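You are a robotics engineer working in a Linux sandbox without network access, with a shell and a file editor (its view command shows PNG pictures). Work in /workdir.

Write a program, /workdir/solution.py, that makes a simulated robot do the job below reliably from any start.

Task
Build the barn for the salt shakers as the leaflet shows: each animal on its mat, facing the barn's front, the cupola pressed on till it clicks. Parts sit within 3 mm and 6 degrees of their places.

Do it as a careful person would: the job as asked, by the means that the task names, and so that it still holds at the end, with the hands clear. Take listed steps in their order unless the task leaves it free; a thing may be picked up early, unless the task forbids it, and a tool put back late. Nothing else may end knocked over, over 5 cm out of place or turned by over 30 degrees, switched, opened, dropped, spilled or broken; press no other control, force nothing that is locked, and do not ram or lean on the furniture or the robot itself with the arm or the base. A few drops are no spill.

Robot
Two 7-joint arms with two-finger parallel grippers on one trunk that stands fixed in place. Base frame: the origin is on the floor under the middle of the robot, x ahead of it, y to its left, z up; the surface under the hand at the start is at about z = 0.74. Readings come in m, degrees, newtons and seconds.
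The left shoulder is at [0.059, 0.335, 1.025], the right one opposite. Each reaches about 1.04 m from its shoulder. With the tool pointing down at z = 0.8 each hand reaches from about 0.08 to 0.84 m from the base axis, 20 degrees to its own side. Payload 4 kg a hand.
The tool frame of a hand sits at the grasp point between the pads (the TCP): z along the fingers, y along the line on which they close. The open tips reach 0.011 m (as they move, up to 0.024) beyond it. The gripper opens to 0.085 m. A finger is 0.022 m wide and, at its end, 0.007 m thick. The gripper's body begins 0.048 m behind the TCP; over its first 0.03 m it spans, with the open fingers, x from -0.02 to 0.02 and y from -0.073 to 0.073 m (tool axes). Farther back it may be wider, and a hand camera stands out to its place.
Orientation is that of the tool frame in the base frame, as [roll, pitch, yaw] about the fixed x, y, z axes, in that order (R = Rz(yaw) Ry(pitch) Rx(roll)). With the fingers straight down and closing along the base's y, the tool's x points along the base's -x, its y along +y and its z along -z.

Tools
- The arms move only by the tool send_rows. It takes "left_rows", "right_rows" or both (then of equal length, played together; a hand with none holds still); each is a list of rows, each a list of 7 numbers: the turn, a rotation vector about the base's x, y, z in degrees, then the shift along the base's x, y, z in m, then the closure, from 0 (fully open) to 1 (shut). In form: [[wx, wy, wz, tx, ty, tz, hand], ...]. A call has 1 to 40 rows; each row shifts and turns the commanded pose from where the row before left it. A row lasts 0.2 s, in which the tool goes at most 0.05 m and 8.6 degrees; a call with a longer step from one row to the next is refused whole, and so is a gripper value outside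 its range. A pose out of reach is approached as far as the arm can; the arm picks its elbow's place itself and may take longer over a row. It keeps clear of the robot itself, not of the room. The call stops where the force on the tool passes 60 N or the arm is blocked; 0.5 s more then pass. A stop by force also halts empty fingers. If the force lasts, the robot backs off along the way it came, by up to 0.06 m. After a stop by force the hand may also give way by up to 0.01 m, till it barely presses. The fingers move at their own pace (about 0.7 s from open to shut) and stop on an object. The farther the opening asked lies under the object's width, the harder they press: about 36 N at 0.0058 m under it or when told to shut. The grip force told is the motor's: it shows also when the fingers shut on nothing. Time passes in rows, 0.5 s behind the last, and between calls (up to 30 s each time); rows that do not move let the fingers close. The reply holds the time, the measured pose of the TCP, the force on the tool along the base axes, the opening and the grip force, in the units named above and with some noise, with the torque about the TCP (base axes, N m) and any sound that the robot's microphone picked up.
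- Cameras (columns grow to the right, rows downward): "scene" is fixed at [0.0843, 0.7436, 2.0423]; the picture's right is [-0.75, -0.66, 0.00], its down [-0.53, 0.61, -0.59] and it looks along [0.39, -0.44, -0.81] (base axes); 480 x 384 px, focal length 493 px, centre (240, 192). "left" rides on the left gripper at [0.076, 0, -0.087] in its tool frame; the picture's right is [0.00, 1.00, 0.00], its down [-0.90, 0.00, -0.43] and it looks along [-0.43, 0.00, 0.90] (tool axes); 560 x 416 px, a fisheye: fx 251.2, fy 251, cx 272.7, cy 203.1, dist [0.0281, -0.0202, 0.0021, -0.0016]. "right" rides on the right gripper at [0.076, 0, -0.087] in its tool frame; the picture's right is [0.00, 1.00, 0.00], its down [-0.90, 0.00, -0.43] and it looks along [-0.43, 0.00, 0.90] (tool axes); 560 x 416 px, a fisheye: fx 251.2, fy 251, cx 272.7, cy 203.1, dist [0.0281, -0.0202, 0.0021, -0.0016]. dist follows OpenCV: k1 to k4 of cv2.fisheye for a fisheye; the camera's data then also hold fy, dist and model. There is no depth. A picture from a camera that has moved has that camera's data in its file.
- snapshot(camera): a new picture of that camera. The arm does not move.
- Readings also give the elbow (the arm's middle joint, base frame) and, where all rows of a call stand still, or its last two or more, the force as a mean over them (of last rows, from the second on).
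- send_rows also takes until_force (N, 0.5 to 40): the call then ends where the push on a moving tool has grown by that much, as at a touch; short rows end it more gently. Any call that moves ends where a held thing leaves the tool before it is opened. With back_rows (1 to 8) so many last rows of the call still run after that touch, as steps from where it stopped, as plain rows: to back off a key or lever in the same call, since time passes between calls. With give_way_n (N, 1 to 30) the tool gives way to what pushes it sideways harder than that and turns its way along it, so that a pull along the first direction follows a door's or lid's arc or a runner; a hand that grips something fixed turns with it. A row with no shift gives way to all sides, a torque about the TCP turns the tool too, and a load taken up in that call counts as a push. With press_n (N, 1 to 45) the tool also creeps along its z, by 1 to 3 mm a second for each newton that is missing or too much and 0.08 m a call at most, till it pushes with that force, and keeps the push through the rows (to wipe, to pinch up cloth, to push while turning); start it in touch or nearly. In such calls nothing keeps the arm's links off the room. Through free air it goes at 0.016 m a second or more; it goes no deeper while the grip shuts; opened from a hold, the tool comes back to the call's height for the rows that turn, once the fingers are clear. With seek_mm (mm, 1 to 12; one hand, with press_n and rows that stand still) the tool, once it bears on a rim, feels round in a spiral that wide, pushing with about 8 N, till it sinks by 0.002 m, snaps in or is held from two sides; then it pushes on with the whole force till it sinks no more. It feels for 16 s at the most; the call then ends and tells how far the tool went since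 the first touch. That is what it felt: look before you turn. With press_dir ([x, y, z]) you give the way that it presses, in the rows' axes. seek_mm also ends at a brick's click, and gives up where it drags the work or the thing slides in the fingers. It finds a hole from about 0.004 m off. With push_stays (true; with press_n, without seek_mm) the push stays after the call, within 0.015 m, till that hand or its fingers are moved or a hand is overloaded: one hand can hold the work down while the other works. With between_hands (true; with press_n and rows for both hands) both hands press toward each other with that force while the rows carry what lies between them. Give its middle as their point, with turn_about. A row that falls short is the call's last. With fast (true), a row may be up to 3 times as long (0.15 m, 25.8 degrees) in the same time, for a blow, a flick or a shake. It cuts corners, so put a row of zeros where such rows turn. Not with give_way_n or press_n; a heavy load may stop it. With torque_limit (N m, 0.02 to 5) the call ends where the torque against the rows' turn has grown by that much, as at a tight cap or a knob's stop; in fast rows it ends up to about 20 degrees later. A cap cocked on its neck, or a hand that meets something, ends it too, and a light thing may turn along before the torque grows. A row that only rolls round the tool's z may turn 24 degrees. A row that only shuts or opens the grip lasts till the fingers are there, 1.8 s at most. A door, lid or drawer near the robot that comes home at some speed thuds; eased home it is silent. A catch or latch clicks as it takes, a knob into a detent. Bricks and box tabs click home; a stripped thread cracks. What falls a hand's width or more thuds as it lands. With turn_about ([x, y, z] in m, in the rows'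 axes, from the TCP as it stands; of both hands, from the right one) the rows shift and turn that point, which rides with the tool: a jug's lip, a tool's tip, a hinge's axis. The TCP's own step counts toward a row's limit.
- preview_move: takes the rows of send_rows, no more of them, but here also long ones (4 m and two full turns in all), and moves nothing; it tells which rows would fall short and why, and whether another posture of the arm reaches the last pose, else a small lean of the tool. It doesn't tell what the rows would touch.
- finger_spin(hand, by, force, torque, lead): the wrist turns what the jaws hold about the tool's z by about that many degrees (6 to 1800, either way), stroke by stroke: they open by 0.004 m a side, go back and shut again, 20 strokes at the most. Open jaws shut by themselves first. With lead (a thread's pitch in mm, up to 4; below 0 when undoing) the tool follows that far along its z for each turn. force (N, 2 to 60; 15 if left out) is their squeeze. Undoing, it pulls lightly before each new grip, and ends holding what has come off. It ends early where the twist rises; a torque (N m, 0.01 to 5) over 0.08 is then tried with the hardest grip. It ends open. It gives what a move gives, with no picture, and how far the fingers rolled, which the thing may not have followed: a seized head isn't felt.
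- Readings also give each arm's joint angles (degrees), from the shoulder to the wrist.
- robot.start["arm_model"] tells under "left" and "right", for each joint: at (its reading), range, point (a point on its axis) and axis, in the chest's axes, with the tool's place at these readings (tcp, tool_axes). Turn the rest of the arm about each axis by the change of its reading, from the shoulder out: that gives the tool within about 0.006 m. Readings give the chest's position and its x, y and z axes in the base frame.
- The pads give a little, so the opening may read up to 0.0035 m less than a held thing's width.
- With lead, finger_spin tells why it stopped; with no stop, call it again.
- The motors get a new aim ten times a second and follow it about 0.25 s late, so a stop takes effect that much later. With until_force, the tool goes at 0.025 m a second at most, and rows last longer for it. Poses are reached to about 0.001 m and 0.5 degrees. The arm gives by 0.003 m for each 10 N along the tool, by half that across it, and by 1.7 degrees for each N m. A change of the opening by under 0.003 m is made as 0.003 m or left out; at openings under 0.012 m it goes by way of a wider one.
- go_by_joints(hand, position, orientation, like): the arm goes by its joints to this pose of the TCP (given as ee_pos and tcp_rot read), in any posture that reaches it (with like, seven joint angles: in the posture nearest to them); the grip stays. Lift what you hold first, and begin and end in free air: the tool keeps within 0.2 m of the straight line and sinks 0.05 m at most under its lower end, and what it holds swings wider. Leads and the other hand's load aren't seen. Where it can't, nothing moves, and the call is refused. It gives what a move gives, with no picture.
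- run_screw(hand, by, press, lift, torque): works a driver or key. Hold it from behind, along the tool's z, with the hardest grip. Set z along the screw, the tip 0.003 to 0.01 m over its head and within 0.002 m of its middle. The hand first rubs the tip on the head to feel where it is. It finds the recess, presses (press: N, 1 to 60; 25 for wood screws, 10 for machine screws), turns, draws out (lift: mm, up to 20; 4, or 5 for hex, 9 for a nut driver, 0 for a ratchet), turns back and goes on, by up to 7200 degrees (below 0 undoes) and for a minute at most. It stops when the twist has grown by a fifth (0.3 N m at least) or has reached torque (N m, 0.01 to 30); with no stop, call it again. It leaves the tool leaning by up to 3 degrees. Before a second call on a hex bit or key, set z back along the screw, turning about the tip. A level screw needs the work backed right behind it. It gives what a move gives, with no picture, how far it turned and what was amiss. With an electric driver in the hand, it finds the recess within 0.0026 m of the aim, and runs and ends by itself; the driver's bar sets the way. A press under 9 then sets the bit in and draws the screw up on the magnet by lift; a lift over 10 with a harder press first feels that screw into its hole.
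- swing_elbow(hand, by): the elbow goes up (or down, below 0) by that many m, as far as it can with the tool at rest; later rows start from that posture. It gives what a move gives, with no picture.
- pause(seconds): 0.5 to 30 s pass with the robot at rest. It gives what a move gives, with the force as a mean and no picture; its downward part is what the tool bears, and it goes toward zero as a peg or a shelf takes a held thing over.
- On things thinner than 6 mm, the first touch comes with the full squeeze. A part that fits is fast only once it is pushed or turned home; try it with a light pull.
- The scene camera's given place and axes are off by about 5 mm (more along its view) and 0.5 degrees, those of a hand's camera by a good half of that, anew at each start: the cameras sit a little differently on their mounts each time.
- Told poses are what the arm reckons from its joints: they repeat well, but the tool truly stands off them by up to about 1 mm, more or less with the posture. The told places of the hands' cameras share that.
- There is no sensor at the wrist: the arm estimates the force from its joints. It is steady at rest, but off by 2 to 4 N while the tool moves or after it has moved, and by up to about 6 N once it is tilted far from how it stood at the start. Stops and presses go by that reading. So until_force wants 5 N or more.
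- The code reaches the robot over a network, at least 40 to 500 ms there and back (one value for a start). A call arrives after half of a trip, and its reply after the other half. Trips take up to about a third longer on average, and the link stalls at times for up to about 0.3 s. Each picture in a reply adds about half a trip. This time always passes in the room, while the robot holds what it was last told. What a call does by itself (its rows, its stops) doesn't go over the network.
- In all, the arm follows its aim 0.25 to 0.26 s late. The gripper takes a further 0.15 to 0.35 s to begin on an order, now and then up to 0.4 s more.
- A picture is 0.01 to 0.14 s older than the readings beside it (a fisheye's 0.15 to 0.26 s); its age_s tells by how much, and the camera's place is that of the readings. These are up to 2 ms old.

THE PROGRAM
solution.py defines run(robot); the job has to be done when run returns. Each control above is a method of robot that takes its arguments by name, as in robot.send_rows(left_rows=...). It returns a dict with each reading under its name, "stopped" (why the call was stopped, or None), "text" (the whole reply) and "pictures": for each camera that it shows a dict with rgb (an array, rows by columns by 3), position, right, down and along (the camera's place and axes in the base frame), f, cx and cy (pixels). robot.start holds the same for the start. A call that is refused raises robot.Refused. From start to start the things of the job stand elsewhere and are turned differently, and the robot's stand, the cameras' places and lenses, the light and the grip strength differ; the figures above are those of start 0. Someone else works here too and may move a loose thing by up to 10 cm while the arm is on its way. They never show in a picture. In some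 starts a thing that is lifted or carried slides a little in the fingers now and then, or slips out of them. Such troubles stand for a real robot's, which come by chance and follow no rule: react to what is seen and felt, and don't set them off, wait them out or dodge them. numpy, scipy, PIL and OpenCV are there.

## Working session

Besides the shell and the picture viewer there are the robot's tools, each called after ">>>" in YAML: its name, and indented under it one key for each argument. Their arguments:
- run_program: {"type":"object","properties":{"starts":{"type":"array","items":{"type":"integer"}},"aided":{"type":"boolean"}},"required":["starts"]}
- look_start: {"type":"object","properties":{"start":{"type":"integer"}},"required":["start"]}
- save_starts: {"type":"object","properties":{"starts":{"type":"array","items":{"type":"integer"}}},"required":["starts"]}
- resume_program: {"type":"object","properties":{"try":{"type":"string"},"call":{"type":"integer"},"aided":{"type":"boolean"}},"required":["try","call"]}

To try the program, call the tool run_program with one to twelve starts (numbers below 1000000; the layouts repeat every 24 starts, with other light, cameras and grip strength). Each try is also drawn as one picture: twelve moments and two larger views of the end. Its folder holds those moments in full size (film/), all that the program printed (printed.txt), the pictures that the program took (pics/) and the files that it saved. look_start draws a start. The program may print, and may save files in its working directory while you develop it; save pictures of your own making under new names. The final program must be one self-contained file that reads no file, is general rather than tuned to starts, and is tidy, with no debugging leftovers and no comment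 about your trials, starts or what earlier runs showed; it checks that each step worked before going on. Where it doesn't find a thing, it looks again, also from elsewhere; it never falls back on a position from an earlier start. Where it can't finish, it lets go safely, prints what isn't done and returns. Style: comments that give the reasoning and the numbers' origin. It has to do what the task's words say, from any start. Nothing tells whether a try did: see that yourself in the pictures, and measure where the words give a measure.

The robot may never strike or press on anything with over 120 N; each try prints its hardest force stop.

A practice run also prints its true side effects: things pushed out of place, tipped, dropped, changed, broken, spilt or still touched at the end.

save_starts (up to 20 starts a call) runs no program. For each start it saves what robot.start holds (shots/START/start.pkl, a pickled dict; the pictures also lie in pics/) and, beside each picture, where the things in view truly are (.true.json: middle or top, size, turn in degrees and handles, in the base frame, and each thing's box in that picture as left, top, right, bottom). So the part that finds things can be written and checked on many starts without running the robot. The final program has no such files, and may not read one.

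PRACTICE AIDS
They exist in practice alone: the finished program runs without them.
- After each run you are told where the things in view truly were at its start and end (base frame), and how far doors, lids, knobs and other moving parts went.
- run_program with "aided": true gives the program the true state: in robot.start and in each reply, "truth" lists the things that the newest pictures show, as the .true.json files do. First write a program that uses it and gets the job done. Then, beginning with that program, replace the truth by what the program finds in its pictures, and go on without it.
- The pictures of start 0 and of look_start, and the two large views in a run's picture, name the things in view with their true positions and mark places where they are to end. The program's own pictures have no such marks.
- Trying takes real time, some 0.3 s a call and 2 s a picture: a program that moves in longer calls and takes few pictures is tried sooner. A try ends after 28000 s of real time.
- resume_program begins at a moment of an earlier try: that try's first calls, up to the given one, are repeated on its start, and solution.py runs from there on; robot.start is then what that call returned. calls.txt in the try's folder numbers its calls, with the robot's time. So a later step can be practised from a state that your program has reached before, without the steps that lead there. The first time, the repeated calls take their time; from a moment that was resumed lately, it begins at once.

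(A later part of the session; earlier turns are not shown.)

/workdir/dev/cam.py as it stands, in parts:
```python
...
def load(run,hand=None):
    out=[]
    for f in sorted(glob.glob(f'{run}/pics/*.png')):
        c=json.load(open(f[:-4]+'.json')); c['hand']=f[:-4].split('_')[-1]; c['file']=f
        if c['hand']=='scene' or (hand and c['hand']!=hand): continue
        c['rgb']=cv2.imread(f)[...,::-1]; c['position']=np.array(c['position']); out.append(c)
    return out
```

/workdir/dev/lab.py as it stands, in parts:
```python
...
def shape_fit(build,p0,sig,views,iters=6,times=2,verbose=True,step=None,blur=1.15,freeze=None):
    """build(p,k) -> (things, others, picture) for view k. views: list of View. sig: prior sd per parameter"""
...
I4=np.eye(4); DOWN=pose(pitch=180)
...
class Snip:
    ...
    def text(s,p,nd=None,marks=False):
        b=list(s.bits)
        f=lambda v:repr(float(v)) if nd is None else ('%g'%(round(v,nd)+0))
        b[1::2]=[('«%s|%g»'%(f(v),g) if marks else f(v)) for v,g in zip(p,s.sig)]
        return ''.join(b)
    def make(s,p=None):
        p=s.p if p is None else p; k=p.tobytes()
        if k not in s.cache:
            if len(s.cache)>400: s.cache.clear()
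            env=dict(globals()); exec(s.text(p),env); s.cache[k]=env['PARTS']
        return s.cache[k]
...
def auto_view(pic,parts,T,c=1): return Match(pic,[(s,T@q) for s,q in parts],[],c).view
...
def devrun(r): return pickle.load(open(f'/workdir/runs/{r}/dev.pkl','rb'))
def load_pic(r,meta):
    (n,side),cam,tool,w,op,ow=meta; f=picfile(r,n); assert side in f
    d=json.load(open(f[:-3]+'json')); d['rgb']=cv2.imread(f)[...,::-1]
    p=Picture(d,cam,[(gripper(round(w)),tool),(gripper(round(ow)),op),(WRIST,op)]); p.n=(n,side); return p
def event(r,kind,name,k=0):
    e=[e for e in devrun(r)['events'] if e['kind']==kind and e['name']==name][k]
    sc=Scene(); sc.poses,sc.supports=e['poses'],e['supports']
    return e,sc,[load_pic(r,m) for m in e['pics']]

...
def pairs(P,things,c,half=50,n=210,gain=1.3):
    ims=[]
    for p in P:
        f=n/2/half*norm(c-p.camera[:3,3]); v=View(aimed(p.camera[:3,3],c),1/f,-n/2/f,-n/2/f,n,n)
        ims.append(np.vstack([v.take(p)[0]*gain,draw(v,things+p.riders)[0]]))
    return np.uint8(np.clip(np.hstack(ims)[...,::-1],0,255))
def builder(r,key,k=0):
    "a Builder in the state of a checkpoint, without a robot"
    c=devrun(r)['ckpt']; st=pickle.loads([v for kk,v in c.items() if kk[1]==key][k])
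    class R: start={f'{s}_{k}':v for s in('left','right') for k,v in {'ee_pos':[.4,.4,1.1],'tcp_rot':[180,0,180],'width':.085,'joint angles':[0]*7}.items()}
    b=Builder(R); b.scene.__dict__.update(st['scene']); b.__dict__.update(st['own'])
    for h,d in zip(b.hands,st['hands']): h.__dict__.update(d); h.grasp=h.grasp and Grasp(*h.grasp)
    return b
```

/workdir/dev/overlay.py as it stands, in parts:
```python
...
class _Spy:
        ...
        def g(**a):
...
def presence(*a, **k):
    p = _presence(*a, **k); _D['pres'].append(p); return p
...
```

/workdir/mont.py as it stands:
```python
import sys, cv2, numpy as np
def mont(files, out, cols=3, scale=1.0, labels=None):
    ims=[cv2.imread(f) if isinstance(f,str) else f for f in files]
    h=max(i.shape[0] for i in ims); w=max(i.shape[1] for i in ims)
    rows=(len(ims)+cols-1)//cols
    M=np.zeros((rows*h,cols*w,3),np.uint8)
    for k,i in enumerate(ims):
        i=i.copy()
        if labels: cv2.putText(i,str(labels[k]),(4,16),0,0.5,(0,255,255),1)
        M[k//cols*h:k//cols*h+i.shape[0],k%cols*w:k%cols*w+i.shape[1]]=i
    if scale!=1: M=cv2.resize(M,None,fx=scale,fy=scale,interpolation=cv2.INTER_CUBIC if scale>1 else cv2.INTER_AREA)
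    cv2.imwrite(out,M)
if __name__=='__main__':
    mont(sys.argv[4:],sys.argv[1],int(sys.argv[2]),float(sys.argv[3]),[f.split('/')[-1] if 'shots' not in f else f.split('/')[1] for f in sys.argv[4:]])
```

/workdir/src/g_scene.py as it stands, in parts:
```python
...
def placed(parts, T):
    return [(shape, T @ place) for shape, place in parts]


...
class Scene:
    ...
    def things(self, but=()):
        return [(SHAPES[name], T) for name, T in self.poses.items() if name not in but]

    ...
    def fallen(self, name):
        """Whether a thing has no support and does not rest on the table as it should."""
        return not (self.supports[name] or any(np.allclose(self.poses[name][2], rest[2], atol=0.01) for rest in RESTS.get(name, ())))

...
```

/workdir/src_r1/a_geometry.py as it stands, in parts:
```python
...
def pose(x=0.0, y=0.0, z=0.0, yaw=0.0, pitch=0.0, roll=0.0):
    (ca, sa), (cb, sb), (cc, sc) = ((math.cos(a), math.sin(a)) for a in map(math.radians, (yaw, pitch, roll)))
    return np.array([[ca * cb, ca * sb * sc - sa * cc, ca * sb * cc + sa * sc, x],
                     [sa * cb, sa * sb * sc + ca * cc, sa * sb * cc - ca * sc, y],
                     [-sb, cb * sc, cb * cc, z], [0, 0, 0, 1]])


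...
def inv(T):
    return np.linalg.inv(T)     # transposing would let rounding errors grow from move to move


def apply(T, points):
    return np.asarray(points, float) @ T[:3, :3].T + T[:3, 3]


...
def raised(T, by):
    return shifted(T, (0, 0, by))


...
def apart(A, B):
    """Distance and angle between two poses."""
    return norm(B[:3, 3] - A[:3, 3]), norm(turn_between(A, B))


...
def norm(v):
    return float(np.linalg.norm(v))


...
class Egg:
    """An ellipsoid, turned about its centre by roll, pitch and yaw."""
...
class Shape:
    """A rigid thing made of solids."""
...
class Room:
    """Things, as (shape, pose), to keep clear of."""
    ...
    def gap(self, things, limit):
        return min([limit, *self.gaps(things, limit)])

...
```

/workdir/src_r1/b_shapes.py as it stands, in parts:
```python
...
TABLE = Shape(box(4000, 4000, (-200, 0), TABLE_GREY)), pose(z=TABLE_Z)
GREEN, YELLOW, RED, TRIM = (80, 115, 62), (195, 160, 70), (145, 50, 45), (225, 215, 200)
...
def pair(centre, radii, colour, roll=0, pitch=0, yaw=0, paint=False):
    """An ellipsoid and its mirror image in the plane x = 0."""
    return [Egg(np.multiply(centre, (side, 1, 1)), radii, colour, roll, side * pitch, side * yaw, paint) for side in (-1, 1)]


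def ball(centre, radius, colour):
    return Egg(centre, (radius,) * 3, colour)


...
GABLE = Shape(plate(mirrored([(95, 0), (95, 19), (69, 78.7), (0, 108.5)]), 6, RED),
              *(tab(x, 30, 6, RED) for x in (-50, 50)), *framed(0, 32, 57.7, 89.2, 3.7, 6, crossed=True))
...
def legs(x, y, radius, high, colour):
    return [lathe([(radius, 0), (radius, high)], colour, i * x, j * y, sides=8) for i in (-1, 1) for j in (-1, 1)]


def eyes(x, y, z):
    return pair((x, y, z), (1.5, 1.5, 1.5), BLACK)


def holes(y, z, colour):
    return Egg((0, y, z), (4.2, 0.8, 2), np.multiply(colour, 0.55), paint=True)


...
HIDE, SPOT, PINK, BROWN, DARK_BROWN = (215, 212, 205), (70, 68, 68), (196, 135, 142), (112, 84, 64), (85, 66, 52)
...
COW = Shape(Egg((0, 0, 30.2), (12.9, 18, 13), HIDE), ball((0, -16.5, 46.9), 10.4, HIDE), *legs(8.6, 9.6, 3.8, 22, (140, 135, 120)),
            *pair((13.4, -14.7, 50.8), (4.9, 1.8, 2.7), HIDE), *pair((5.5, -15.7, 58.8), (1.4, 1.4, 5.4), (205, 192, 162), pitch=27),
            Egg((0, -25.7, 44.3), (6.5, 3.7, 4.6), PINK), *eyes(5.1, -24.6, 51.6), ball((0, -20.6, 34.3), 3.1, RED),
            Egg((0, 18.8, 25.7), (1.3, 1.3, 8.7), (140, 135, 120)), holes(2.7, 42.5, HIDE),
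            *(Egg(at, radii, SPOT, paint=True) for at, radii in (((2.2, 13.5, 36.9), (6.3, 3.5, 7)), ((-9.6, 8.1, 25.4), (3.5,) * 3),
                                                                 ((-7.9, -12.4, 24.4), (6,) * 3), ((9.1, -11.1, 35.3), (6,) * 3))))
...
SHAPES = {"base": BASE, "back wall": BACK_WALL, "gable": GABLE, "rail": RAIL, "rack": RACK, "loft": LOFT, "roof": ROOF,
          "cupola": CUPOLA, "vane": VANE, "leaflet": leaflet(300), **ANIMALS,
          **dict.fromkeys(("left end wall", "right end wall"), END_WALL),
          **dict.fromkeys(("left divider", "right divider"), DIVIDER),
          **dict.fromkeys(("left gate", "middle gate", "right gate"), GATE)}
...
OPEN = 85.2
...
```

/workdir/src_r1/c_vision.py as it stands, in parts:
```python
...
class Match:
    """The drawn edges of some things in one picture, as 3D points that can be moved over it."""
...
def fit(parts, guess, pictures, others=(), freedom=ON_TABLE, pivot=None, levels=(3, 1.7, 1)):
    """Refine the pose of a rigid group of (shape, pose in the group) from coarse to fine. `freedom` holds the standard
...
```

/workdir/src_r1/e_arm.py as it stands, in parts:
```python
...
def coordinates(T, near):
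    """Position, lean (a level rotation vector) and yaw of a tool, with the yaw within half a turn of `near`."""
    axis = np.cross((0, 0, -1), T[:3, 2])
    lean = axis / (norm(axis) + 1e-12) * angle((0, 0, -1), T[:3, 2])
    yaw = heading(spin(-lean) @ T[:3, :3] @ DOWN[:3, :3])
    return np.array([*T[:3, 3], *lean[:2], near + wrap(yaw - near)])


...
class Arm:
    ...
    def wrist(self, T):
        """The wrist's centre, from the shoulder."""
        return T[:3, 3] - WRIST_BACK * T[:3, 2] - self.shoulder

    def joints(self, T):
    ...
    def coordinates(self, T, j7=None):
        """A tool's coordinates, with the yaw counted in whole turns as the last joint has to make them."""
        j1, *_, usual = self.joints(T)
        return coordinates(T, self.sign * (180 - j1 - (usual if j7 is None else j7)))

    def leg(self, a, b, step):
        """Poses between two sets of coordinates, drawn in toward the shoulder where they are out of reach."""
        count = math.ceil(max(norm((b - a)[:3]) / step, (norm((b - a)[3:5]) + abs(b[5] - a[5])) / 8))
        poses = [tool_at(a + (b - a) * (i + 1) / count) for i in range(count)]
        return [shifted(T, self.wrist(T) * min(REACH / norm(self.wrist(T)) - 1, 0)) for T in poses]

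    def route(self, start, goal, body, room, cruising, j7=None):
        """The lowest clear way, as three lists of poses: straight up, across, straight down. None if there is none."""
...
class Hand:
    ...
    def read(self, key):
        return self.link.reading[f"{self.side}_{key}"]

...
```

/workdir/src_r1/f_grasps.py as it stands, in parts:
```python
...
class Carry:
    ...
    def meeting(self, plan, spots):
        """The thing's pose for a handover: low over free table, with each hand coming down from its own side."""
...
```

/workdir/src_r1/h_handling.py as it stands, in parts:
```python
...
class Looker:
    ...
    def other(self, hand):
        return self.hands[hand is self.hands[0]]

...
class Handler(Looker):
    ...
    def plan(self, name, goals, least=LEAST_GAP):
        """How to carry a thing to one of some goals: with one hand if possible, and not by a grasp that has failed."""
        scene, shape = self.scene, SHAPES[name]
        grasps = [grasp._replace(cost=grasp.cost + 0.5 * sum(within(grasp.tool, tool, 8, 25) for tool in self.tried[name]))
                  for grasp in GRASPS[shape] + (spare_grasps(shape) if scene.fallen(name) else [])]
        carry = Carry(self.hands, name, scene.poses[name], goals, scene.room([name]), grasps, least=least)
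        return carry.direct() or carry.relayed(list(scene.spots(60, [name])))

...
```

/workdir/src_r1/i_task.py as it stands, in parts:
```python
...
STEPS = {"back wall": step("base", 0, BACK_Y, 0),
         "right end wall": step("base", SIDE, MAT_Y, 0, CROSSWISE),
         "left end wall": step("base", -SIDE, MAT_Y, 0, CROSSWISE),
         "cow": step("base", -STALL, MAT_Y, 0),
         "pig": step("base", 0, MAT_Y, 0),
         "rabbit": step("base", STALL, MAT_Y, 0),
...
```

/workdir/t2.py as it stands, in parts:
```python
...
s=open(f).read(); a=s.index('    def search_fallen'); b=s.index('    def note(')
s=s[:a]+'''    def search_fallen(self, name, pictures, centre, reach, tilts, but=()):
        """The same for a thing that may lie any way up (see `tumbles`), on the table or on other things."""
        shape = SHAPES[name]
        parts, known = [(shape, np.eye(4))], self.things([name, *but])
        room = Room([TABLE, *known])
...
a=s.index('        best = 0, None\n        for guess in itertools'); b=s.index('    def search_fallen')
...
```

```bash
cd /workdir; cat > t.py <<'E'
exec(open('dev/lab.py').read())
name='cow'; e,sc,P=event('023_start73','stock',name,1); known=sc.things([name]); T=pickle.load(open('v/fallen.pkl','rb'))[name]
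sh=SHAPES[name]; mid=pose(*apply(T,sh.middle))
Ps=P
for k in (2,3,4,5):
    e2,_,P2=event('023_start73','stock',name,k); Ps=Ps+P2[-2:]
T=raised(T,6); T=fit([(sh,I4)],T,Ps,known,(5,5,1,8,8,8),pose(*apply(T,sh.middle)),levels=(3,1.7,1,1)).pose
print(T[2,:3],Room([TABLE]).gap([(sh,T)],8)); pickle.dump(T,open('v/cowT.pkl','wb'))
rows=[pairs(P[:5],known+[(sh,T)],apply(T,sh.middle),half=40,n=260,gain=1.15)]
ev_=[(r,e) for r in ('022_start64','022_start66') for e in devrun(r)['events'] if e['kind']=='measure' and e['name']=='cow']
PP=[]
for r,e in ev_[:3]:
    for m in e['pics']:
        p=load_pic(r,m); s=Scene(); s.poses=e['poses']; PP.append(pairs([p],s.things(['cow'])+[(sh,e['T'])],apply(e['T'],sh.middle),half=40,n=260,gain=1.5))
rows.append(np.hstack(PP[:5]))
cv2.imwrite('v/a.png',np.vstack(rows))
E
python t.py
```

```text
[-0.98  0.01  0.22] -5.827649177792139
```

View /workdir/v/a.png

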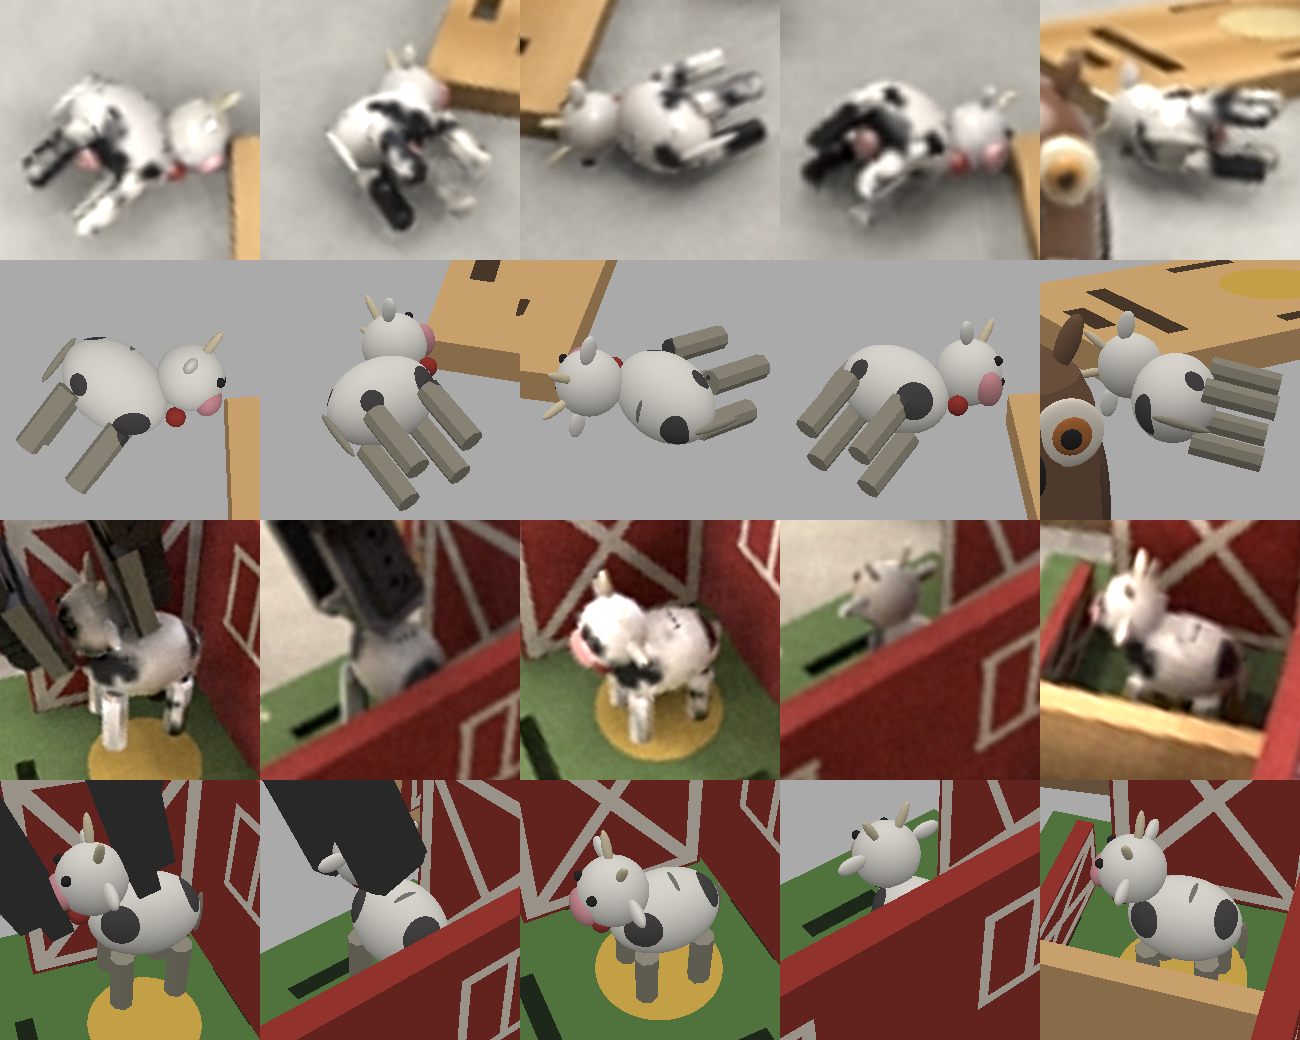

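```bash
cd /workdir; cat > t.py <<'E'
exec(open('dev/lab.py').read())
src='''
COW2 = Shape(Egg((0, 0, 30.2), (12.9, 18, 13), HIDE), ball((0, -16.5, 46.9), 10.4, HIDE), *legs(8.6, 9.6, 3.8, 22, HIDE),
            *pair((13.4, -14.7, 50.8), (4.9, 1.8, 2.7), HIDE), *pair((5.5, -15.7, 58.8), (1.4, 1.4, 5.4), (205, 192, 162), pitch=27),
            Egg((0, -25.7, 44.3), (6.5, 3.7, 4.6), PINK), *eyes(5.1, -24.6, 51.6), ball((0, -20.6, 34.3), 3.1, RED),
            Egg((0, 18.8, 25.7), (1.3, 1.3, 8.7), HIDE), holes(2.7, 42.5, HIDE), ball((0, «4», «17»), «4|1», PINK),
            *(Egg(at, radii, SPOT, paint=True) for at, radii in (((«2.2», «13.5», «36.9»), («6.3», «3.5», «7»)), ((«-9», «3», «22»), («5», «7», «4»)),
                                                                 ((«-7.9», «-12.4», «25»), («5»,) * 3), ((«9.1», «-11.1», «35.3»), («6»,) * 3),
                                                                 ((«6», «12», «10»), («5», «5», «13»)), ((«-8», «7», «12»), («5», «4», «13»)))))
PARTS=[(COW2,I4)]
'''
sn=Snip(src)
e,sc,P=event('023_start73','stock','cow',1); known=sc.things(['cow']); T=pickle.load(open('v/cowT.pkl','rb'))
Ps=list(P)
for k in (2,3): Ps+=event('023_start73','stock','cow',k)[2][-2:]
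st=[]
for r in ('022_start64','022_start66','023_start70','023_start75','023_start78'):
    for e in devrun(r)['events']:
        if e['kind'] in('measure','refit') and e['name']=='cow':
            s=Scene(); s.poses=e['poses']
            for m in e['pics']: st.append((load_pic(r,m),e['T'],s.things(['cow'])))
print(len(st))
def score(parts):
    global T
    U=fit(parts,T,Ps,known,(5,5,5,8,8,8),pose(*apply(T,COW.middle)),levels=(1.7,1,1)).pose
    return U,'lying %.2f gap %.1f'%(presence(placed(parts,U),Ps,known),Room([TABLE]).gap(placed(parts,U),8)),U[2,:3],'standing %.3f'%np.mean([presence(placed(parts,V),[p],o) for p,V,o in st])
print(score([(COW,I4)])[1:]); T,*a=score(sn.make()); print(a)
sel=st[::2]
for rnd in range(3):
    pics=Ps+[s[0] for s in sel]; poses=[T]*len(Ps)+[s[1] for s in sel]; oth=[known]*len(Ps)+[s[2] for s in sel]
    ok=[i for i in range(len(pics)) if Match(pics[i],placed(sn.make(),poses[i]),oth[i],1).count>50]
    pics,poses,oth=([a[i] for i in ok] for a in (pics,poses,oth))
    views=[auto_view(p,sn.make(),U) for p,U in zip(pics,poses)]
    sn.sig=np.minimum(sn.sig*1.5,3)
    sd=shape_fit(lambda p,k,v:(placed(sn.make(p),poses[k]),oth[k]+pics[k].riders,pics[k],v),sn.p,sn.sig,views,iters=2,times=1,blur=1.1,step=np.full(len(sn.p),0.6),verbose=False); sn.p=sd[0]
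    T,*a=score(sn.make()); print(a,flush=True)
print(sn.text(sn.p,1))
E
time timeout 550 python t.py
```

```text
45
('lying 0.42 gap -7.4', array([-0.97,  0.04,  0.22]), 'standing 0.646')
['lying 0.63 gap -6.4', array([-0.98,  0.21, -0.01]), 'standing 0.634']
['lying 0.68 gap -6.5', array([-0.98,  0.21, -0.01]), 'standing 0.641']
['lying 0.72 gap -6.6', array([-0.98,  0.21, -0.01]), 'standing 0.645']
['lying 0.73 gap -6.6', array([-0.98,  0.21, -0.01]), 'standing 0.645']

COW2 = Shape(Egg((0, 0, 30.2), (12.9, 18, 13), HIDE), ball((0, -16.5, 46.9), 10.4, HIDE), *legs(8.6, 9.6, 3.8, 22, HIDE),
            *pair((13.4, -14.7, 50.8), (4.9, 1.8, 2.7), HIDE), *pair((5.5, -15.7, 58.8), (1.4, 1.4, 5.4), (205, 192, 162), pitch=27),
            Egg((0, -25.7, 44.3), (6.5, 3.7, 4.6), PINK), *eyes(5.1, -24.6, 51.6), ball((0, -20.6, 34.3), 3.1, RED),
            Egg((0, 18.8, 25.7), (1.3, 1.3, 8.7), HIDE), holes(2.7, 42.5, HIDE), ball((0, 2.5, 17.9), 4.3, PINK),
            *(Egg(at, radii, SPOT, paint=True) for at, radii in (((2.5, 13.6, 35.7), (6.6, 3.3, 7.2)), ((-8.9, -0.7, 21.2), (4.8, 8.4, 6.6)),
                                                                 ((-7.7, -14.4, 26.7), (4.8,) * 3), ((7.7, -12.5, 33.7), (8.1,) * 3),
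                                                                 ((5.8, 10.8, 8.1), (5.7, 5.3, 10.7)), ((-8.3, 8.7, 10.6), (5.4, 4.8, 12.8)))))
PARTS=[(COW2,I4)]

real	2m0.206s
user	1m52.967s
sys	0m0.352s
```

```bash
cd /workdir; cp -r src src_023; cat dev/ed.py; cat dev/mock.py dev/rand.py; for r in runs/02[023]_start*; do n=$(grep -c "barn is built" $r/printed.txt); m=$(grep RECOVER $r/log.txt | awk '{print $5,$6}' | sort | uniq -c | sort -rn | head -1); echo $r $n $m; done | awk '$2==1 && $3>2'
```

```text
def sub(f,a,b):
    f='/workdir/'+f; s=open(f).read(); assert s.count(a)==1,(f,a[:60],s.count(a)); open(f,'w').write(s.replace(a,b))
"kinematic mock with perfect vision: tests the planning alone. usage: python dev/mock.py layouts..."
exec(open('/workdir/dev/lab.py').read())
import traceback
class Fake:
    class Refused(Exception): pass
    def __init__(s,n):
        st=pickle.load(open(f'/workdir/shots/{n}/start.pkl','rb')); s.start={k:v for k,v in st.items() if k!='pictures'}; s.r=dict(s.start); s.T={}; s.t=0; s.calls=0; s.w={}
        for h in('left','right'): s.T[h]=pose(*np.array(st[h+'_ee_pos'])*1000,*st[h+'_tcp_rot'][::-1])
    def upd(s,h):
        T=s.T[h]; s.r=dict(s.r); s.r[h+'_ee_pos']=T[:3,3]/1000; s.r[h+'_tcp_rot']=Rotation.from_matrix(T[:3,:3]).as_euler('xyz',degrees=True)
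        s.r[h+'_joint angles']=Arm(h).joints(T)
    def pause(s,seconds): return s.r
    def go_by_joints(s,hand,position,orientation,like):
        s.T[hand]=pose(*np.array(position)*1000,*orientation[::-1]); s.upd(hand); s.r['stopped']=None; s.r['text']=''; return s.r
    def send_rows(s,left_rows=None,right_rows=None,until_force=None,**kw):
        h='left' if left_rows else 'right'; s.calls+=1; s.t+=0.7
        for r in left_rows or right_rows:
            assert norm(r[3:6])<=0.05 and norm(r[:3])<=8.6,r
            s.T[h]=frame(s.T[h][:3,3]+np.array(r[3:6])*1000,spin(r[:3])@s.T[h][:3,:3]); s.t+=max(.2,norm(r[3:6])/.025 if until_force else 0)
        s.upd(h); s.r[h+'_width']=s.w.get(h,0)/1000 if r[6]==1 else OPEN*(1-r[6])/1000; s.r['stopped']=None; s.r['text']='heard: snap'
        if r[6]<1: s.w[h]=0
        return s.r
TB='-t' in sys.argv
class Pic:
    def __init__(s,cam): s.camera=cam; s.riders=[]
class M(Builder):
    def survey(s):
        for h in s.hands: h.unfold()
        o=layout(s.n)
        if s.n in LEAF: o['leaflet']=pose(*LEAF[s.n][:2],746,LEAF[s.n][2],roll=-30)
        for k in RESTS:
            if k in o: s.scene.enter(k,pose(*o[k][:2,3],yaw=heading(o[k]))@RESTS[k][0])
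        s.scene.refit=s.scene.shows=lambda *a,**k:True
    def picture(s,hand,shot=None): s.pics+=1; return Pic(hand.pose@hand.mount)
    def measure(s,name,guesses,pictures,*a):
        if len(pictures)<2: s.log.append('ONEVIEW')
        return 0.9,guesses[0]
    def lower(s,hand,tool,support): hand.feel(between(hand.aim,tool,2,2)); return True
    def grip(s,name,where,hand,grasp,way):
        old=hand.feel; oo=hand.open_to
        def open_to(w): s.link.robot.w[hand.side]=(grasp.settled or grasp).width; oo(w)
        hand.open_to=open_to
        if grasp.felt:
            g=where()@grasp.tool; up=where()[:3,:3]@grasp.up; hand.feel=lambda path,force=7:old([T for T in path if (T-g)[:3,3]@up>=-.5],force)
        super().grip(name,where,hand,grasp,way); hand.__dict__.pop('feel',None); del hand.open_to; s.way=way
    def recover(s,e):
        if TB: traceback.print_exception(e)
        pickle.dump((s.scene.__dict__|dict(refit=None,shows=None),[(h.aim,h.load,h.grasp and tuple(h.grasp),h.width) for h in s.hands]),open(f'/workdir/v/fail{s.n}.pkl','wb')); raise RuntimeError('%s: %s'%(s.job,e))
    def carry(s,name,goals,support=None,plan=None):
        start=s.scene.poses[name]; t=time.time(); room=s.scene.room([name]); super().carry(name,goals,support,plan); p=s.errand.plan; g=goals()[p.goal]
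        q=p.then or p; w1=access(name,start,p.grasp,room); w2=access(name,g,q.grasp,room); tip=lambda p:apply(p.grasp.tool,(0,0,tip_reach(p.grasp.width))).round()
        lean=lambda T,p:angle((T@p.grasp.tool)[:3,2],(0,0,-1))
        s.log.append('%-14s %s tip%s w%.0f lean %2.0f/%2.0f ease %.1f/%.1f margin %.1f/%.1f cost %.1f to %s'%(name,p.hand.side[0],tip(p),p.grasp.width,lean(start,p),lean(g,q),p.hand.arm.ease(start@p.grasp.tool),q.hand.arm.ease(g@q.grasp.tool),w1.margin,w2.margin,p.cost,xyy(g).round()))
        if p.then: s.log.append('   RELAY tip%s at %s leans %.0f/%.0f ease %.1f/%.1f margin %.1f'%(tip(q),p.meeting[:3,3].round(),lean(p.meeting,p),lean(p.meeting,q),*(x.hand.arm.ease(p.meeting@x.grasp.tool) for x in (p,q)),s.way.margin))
        s.costs.append((round(p.cost,1),name+'*'*bool(p.then)))
LEAF={0:(790,440,-80),12:(795,437,-93),1:(900,360,-90),3:(790,400,-90),4:(850,400,-85),8:(760,500,-90),16:(748,400,-87)}
def make(n):
    b=M(Fake(n)); b.n=n; b.log=[]; b.costs=[]; b.pics=0; return b
if __name__=='__main__':
  V='-v' in sys.argv; import io
  for n in [int(a) for a in sys.argv[1:] if a[0]!='-']:
    b=make(n); f=b.link.robot; t=time.time(); res='OK'
    try:
        with contextlib.redirect_stdout(io.StringIO()): b.build()
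    except RuntimeError as e: res='FAIL %s'%e
    except Exception: res=traceback.format_exc()
    if V: print('\n'.join(b.log))
    print(n,res,'base',xyy(b.scene.poses.get('base',I4)).round(),'moves',len(b.costs),'oneview',b.log.count('ONEVIEW'),'sim %.0fs calls %d pics %d cpu %.0fs'%(f.t,f.calls,b.pics,time.time()-t),[(float(c),k) for c,k in sorted(b.costs)[-3:] if c>2],flush=True)
    pickle.dump(b.scene.poses,open(f'/workdir/v/end{n}.pkl','wb'))
"mock on made-up layouts, with animals set down a little off. python dev/rand.py seed count [-v]"
import sys; sys.argv,args=sys.argv[:1]+[a for a in sys.argv if a=='-t'],sys.argv[1:]
src=open('/workdir/dev/mock.py').read().split("if __name__")[0]; exec(src)
import io
_layout=layout; ALL=[_layout(n) for n in range(24)]
def rand_layout(seed):
    rng=np.random.default_rng(seed); n=seed%24; o=_layout(n); out={}; things=[]; g=rng.uniform(-25,25,2)
    for k in ('rack','base','loft','roof','cow','pig','rabbit','hen','owl','cupola','vane'):
        for i in range(300):
            T=o[k]; s=1 if i<200 else .3
            if k=='vane':
                m=rng.integers(24); T=ALL[m][k]; T=shifted(T,(o['rack']-ALL[m]['rack'])[:3,3]*(1,1,0))-0; T=shifted(T,(*-g*0,0))
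            turn=rng.uniform(-180,180) if k in SMALL else rng.normal(0,{'rack':5,'loft':4,'base':15,'roof':25}[k])*s
            U=pose(*T[:2,3]+g+rng.normal(0,12 if k not in SMALL else 18,2)*s,yaw=heading(T)+turn)@RESTS[k][0]
            P=placed(kit(k),U)
            if not things or Room(things).clears(P[:1],15 if k=='vane' else 25 if i<100 else 15): break
        else: return None
        out[k]=U; things+=P
    return out
def run_seed(seed,verbose=False):
    global layout
    n=seed%24; o=rand_layout(seed)
    if o is None: print(seed,'no layout'); return
    layout=lambda n:dict(o); rng=np.random.default_rng(seed); LEAF.pop(n,None)
    b=make(n); t=time.time(); res='OK'
    def find(name): b.log.append('FIND')
    b.find=find; old=b.inspect
    def inspect(name,pictures):
        old(name,pictures)
        if name in ANIMALS and b.scene.supports[name] and name not in b.off:
            b.off.add(name); b.scene.poses[name]=b.scene.poses[name]@pose(*np.clip(rng.normal(0,.9,2),-1.35,1.35),0,np.clip(rng.normal(0,2.5),-3.9,3.9))
    b.off=set(); b.inspect=inspect
    try:
        with contextlib.redirect_stdout(io.StringIO()): b.build()
    except RuntimeError as e: res='FAIL %s'%e
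    except Exception: res=traceback.format_exc()
    if verbose: print('\n'.join(b.log))
    print(seed,n,res,'base',xyy(b.scene.poses.get('base',I4)).round(),'moves',len(b.costs),'shoves',b.log.count('FIND'),'cpu %.0fs'%(time.time()-t),[(float(c),k) for c,k in sorted(b.costs)[-3:] if c>2.7],flush=True)
    return b
if __name__=='__main__':
    for seed in range(int(args[0]),int(args[0])+int(args[1])): run_seed(seed,'-v' in args)
runs/023_start70 1 4 middle gate
runs/023_start76 1 4 left gate
```

```bash
cd /workdir; cat > t.py <<'E'
exec(open('dev/lab.py').read())
D=devrun('023_start76'); print([k for k in D['ckpt'] if 500<k[0]<530])
keys=[k for k in D['ckpt'] if k[1]=='gable']; print(keys)
b=builder('023_start76','gable',1); sc=b.scene
goals=[sc.poses['base']@p for p in STEPS['gable'].places]; p=b.plan('gable',goals); print(p.meeting[:3,3])
h=p.hand; o=b.other(h); T=sc.poses['gable']; g=p.grasp
body=functools.partial(h.body,width=g.width,load=(GABLE,inv(g.tool)))
for nm,extra in (('alone',[]),('other',o.body(o.arm.home,OPEN))):
    room=Room([TABLE,*sc.things(['gable']),*extra])
    for j7 in (None,-3):
        print(nm,j7,[h.arm.route(raised(T,16)@g.tool,p.meeting@g.tool,body,room,gap,j7) is not None for gap in (28,20,10)])
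print(room.gap(body(p.meeting@g.tool),60))
E
python t.py
```

```text
[(507, 'gable'), (519, 'recover'), (520, 'recover'), (521, 'recover'), (522, 'recover'), (526, 'recover')]
[(488, 'gable'), (507, 'gable'), (536, 'gable'), (558, 'gable')]
[ 619.81 -310.66  914.75]
alone None [True, True, True]
alone -3 [True, True, True]
other None [True, True, True]
other -3 [True, True, True]
60
```

```bash
cd /workdir; cat > t.py <<'E'
exec(open('dev/lab.py').read())
b=builder('023_start76','gable',1); sc=b.scene
goals=[sc.poses['base']@p for p in STEPS['gable'].places]; p=b.plan('gable',goals)
D=devrun('023_start76'); ks=[k for k in D['ckpt'] if k[1]=='recover']; c=builder('023_start76','recover',ks.index((519,'recover')))
h,o=c.hands; print(h.load,apart(h.grasp.tool,p.grasp.tool),apart(h.aim,raised(sc.poses['gable'],16)@p.grasp.tool))
body=functools.partial(h.body,width=30,load=(GABLE,h.held)); room=Room([TABLE,*c.scene.things(),*o.body(o.aim,OPEN)])
for nm,start,goal in (('real',h.aim,p.meeting@inv(h.held)),('plan',raised(sc.poses['gable'],16)@p.grasp.tool,p.meeting@p.grasp.tool)):
  arm=h.arm; a,bb=arm.coordinates(start,-3),arm.coordinates(goal); print(nm,a,bb,room.gap(body(start),10),room.gap(body(goal),40))
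  for level in np.arange(min(a[2], bb[2]), max(a[2], bb[2]) + 250, 25):
    top, over = (np.r_[q[:2], max(q[2], level), q[3:]] for q in (a, bb))
    up, across, down = arm.leg(a, top, 15), arm.leg(top, over, 36), arm.leg(over, bb, 15)
    f=lambda P:(round(min([room.gap(body(T),40) for T in P],default=99),1),round(max([arm.joints(T)[5] for T in P],default=0),1),round(min([norm(arm.wrist(T)) for T in P],default=999)))
    print(int(level),*[tuple(map(float,f(P))) for P in (up,across,down)])
E
python t.py
```

```text
gable (2.9626660412081, 0.0) (2.850793882597813, 0.21321120841474353)
real [651.86 333.85 798.41  -4.5   18.67 192.49] [ 659.15 -273.73  931.01  -36.37  -21.67   97.83] 10 40
798 (99.0, 0.0, 999.0) (-5.8, 88.6, 632.0) (99.0, 0.0, 999.0)
823 (27.0, 95.4, 697.0) (-3.9, 91.3, 634.0) (99.0, 0.0, 999.0)
848 (27.0, 98.6, 697.0) (3.1, 94.3, 637.0) (99.0, 0.0, 999.0)
873 (29.5, 102.0, 698.0) (14.4, 97.5, 639.0) (99.0, 0.0, 999.0)
898 (28.8, 105.9, 697.0) (17.3, 100.9, 641.0) (99.0, 0.0, 999.0)
923 (28.4, 110.3, 697.0) (19.6, 104.8, 643.0) (99.0, 0.0, 999.0)
948 (29.5, 115.7, 698.0) (36.9, 109.3, 649.0) (40.0, 35.0, 667.0)
973 (29.1, 121.1, 697.0) (40.0, 114.9, 657.0) (40.0, 37.5, 667.0)
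998 (28.8, 122.9, 697.0) (40.0, 121.1, 666.0) (40.0, 41.0, 667.0)
1023 (29.5, 124.7, 698.0) (40.0, 122.9, 676.0) (40.0, 44.7, 667.0)
1048 (29.2, 126.4, 697.0) (40.0, 124.6, 686.0) (40.0, 48.5, 667.0)
1073 (29.0, 128.1, 697.0) (40.0, 126.3, 697.0) (40.0, 53.0, 667.0)
1098 (29.5, 129.7, 698.0) (40.0, 127.9, 709.0) (40.0, 58.1, 667.0)
1123 (29.3, 131.3, 697.0) (40.0, 129.5, 721.0) (40.0, 64.3, 667.0)
1148 (29.1, 132.9, 697.0) (40.0, 131.0, 731.0) (40.0, 70.1, 667.0)
1173 (29.5, 134.3, 698.0) (40.0, 132.5, 731.0) (40.0, 71.8, 667.0)
plan [651.57 334.1  795.59  -4.43  18.68 192.28] [ 660.61 -276.02  929.82  -36.37  -21.67   97.83] 10 40
795 (99.0, 0.0, 999.0) (-5.8, 88.3, 633.0) (99.0, 0.0, 999.0)
820 (24.2, 95.1, 697.0) (-4.8, 91.0, 635.0) (99.0, 0.0, 999.0)
845 (24.2, 98.2, 697.0) (1.9, 93.9, 638.0) (99.0, 0.0, 999.0)
870 (26.7, 101.6, 697.0) (12.2, 97.1, 640.0) (99.0, 0.0, 999.0)
895 (25.9, 105.4, 697.0) (18.8, 100.5, 642.0) (99.0, 0.0, 999.0)
920 (25.5, 109.7, 697.0) (19.2, 104.3, 644.0) (99.0, 0.0, 999.0)
945 (26.7, 115.0, 697.0) (34.0, 108.7, 650.0) (40.0, 35.3, 670.0)
970 (26.2, 120.9, 697.0) (40.0, 114.1, 658.0) (40.0, 37.7, 670.0)
995 (25.9, 122.7, 697.0) (40.0, 120.9, 667.0) (40.0, 41.1, 670.0)
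1020 (26.7, 124.5, 697.0) (40.0, 122.7, 676.0) (40.0, 44.8, 670.0)
1045 (26.4, 126.3, 697.0) (40.0, 124.4, 686.0) (40.0, 48.6, 670.0)
1070 (26.1, 127.9, 697.0) (40.0, 126.1, 697.0) (40.0, 53.1, 670.0)
1095 (26.7, 129.6, 697.0) (40.0, 127.8, 709.0) (40.0, 58.3, 670.0)
1120 (26.4, 131.2, 697.0) (40.0, 129.4, 721.0) (40.0, 64.6, 670.0)
1145 (26.2, 132.7, 697.0) (40.0, 130.9, 731.0) (40.0, 69.8, 670.0)
1170 (26.7, 134.2, 697.0) (40.0, 132.4, 731.0) (40.0, 71.5, 670.0)
```

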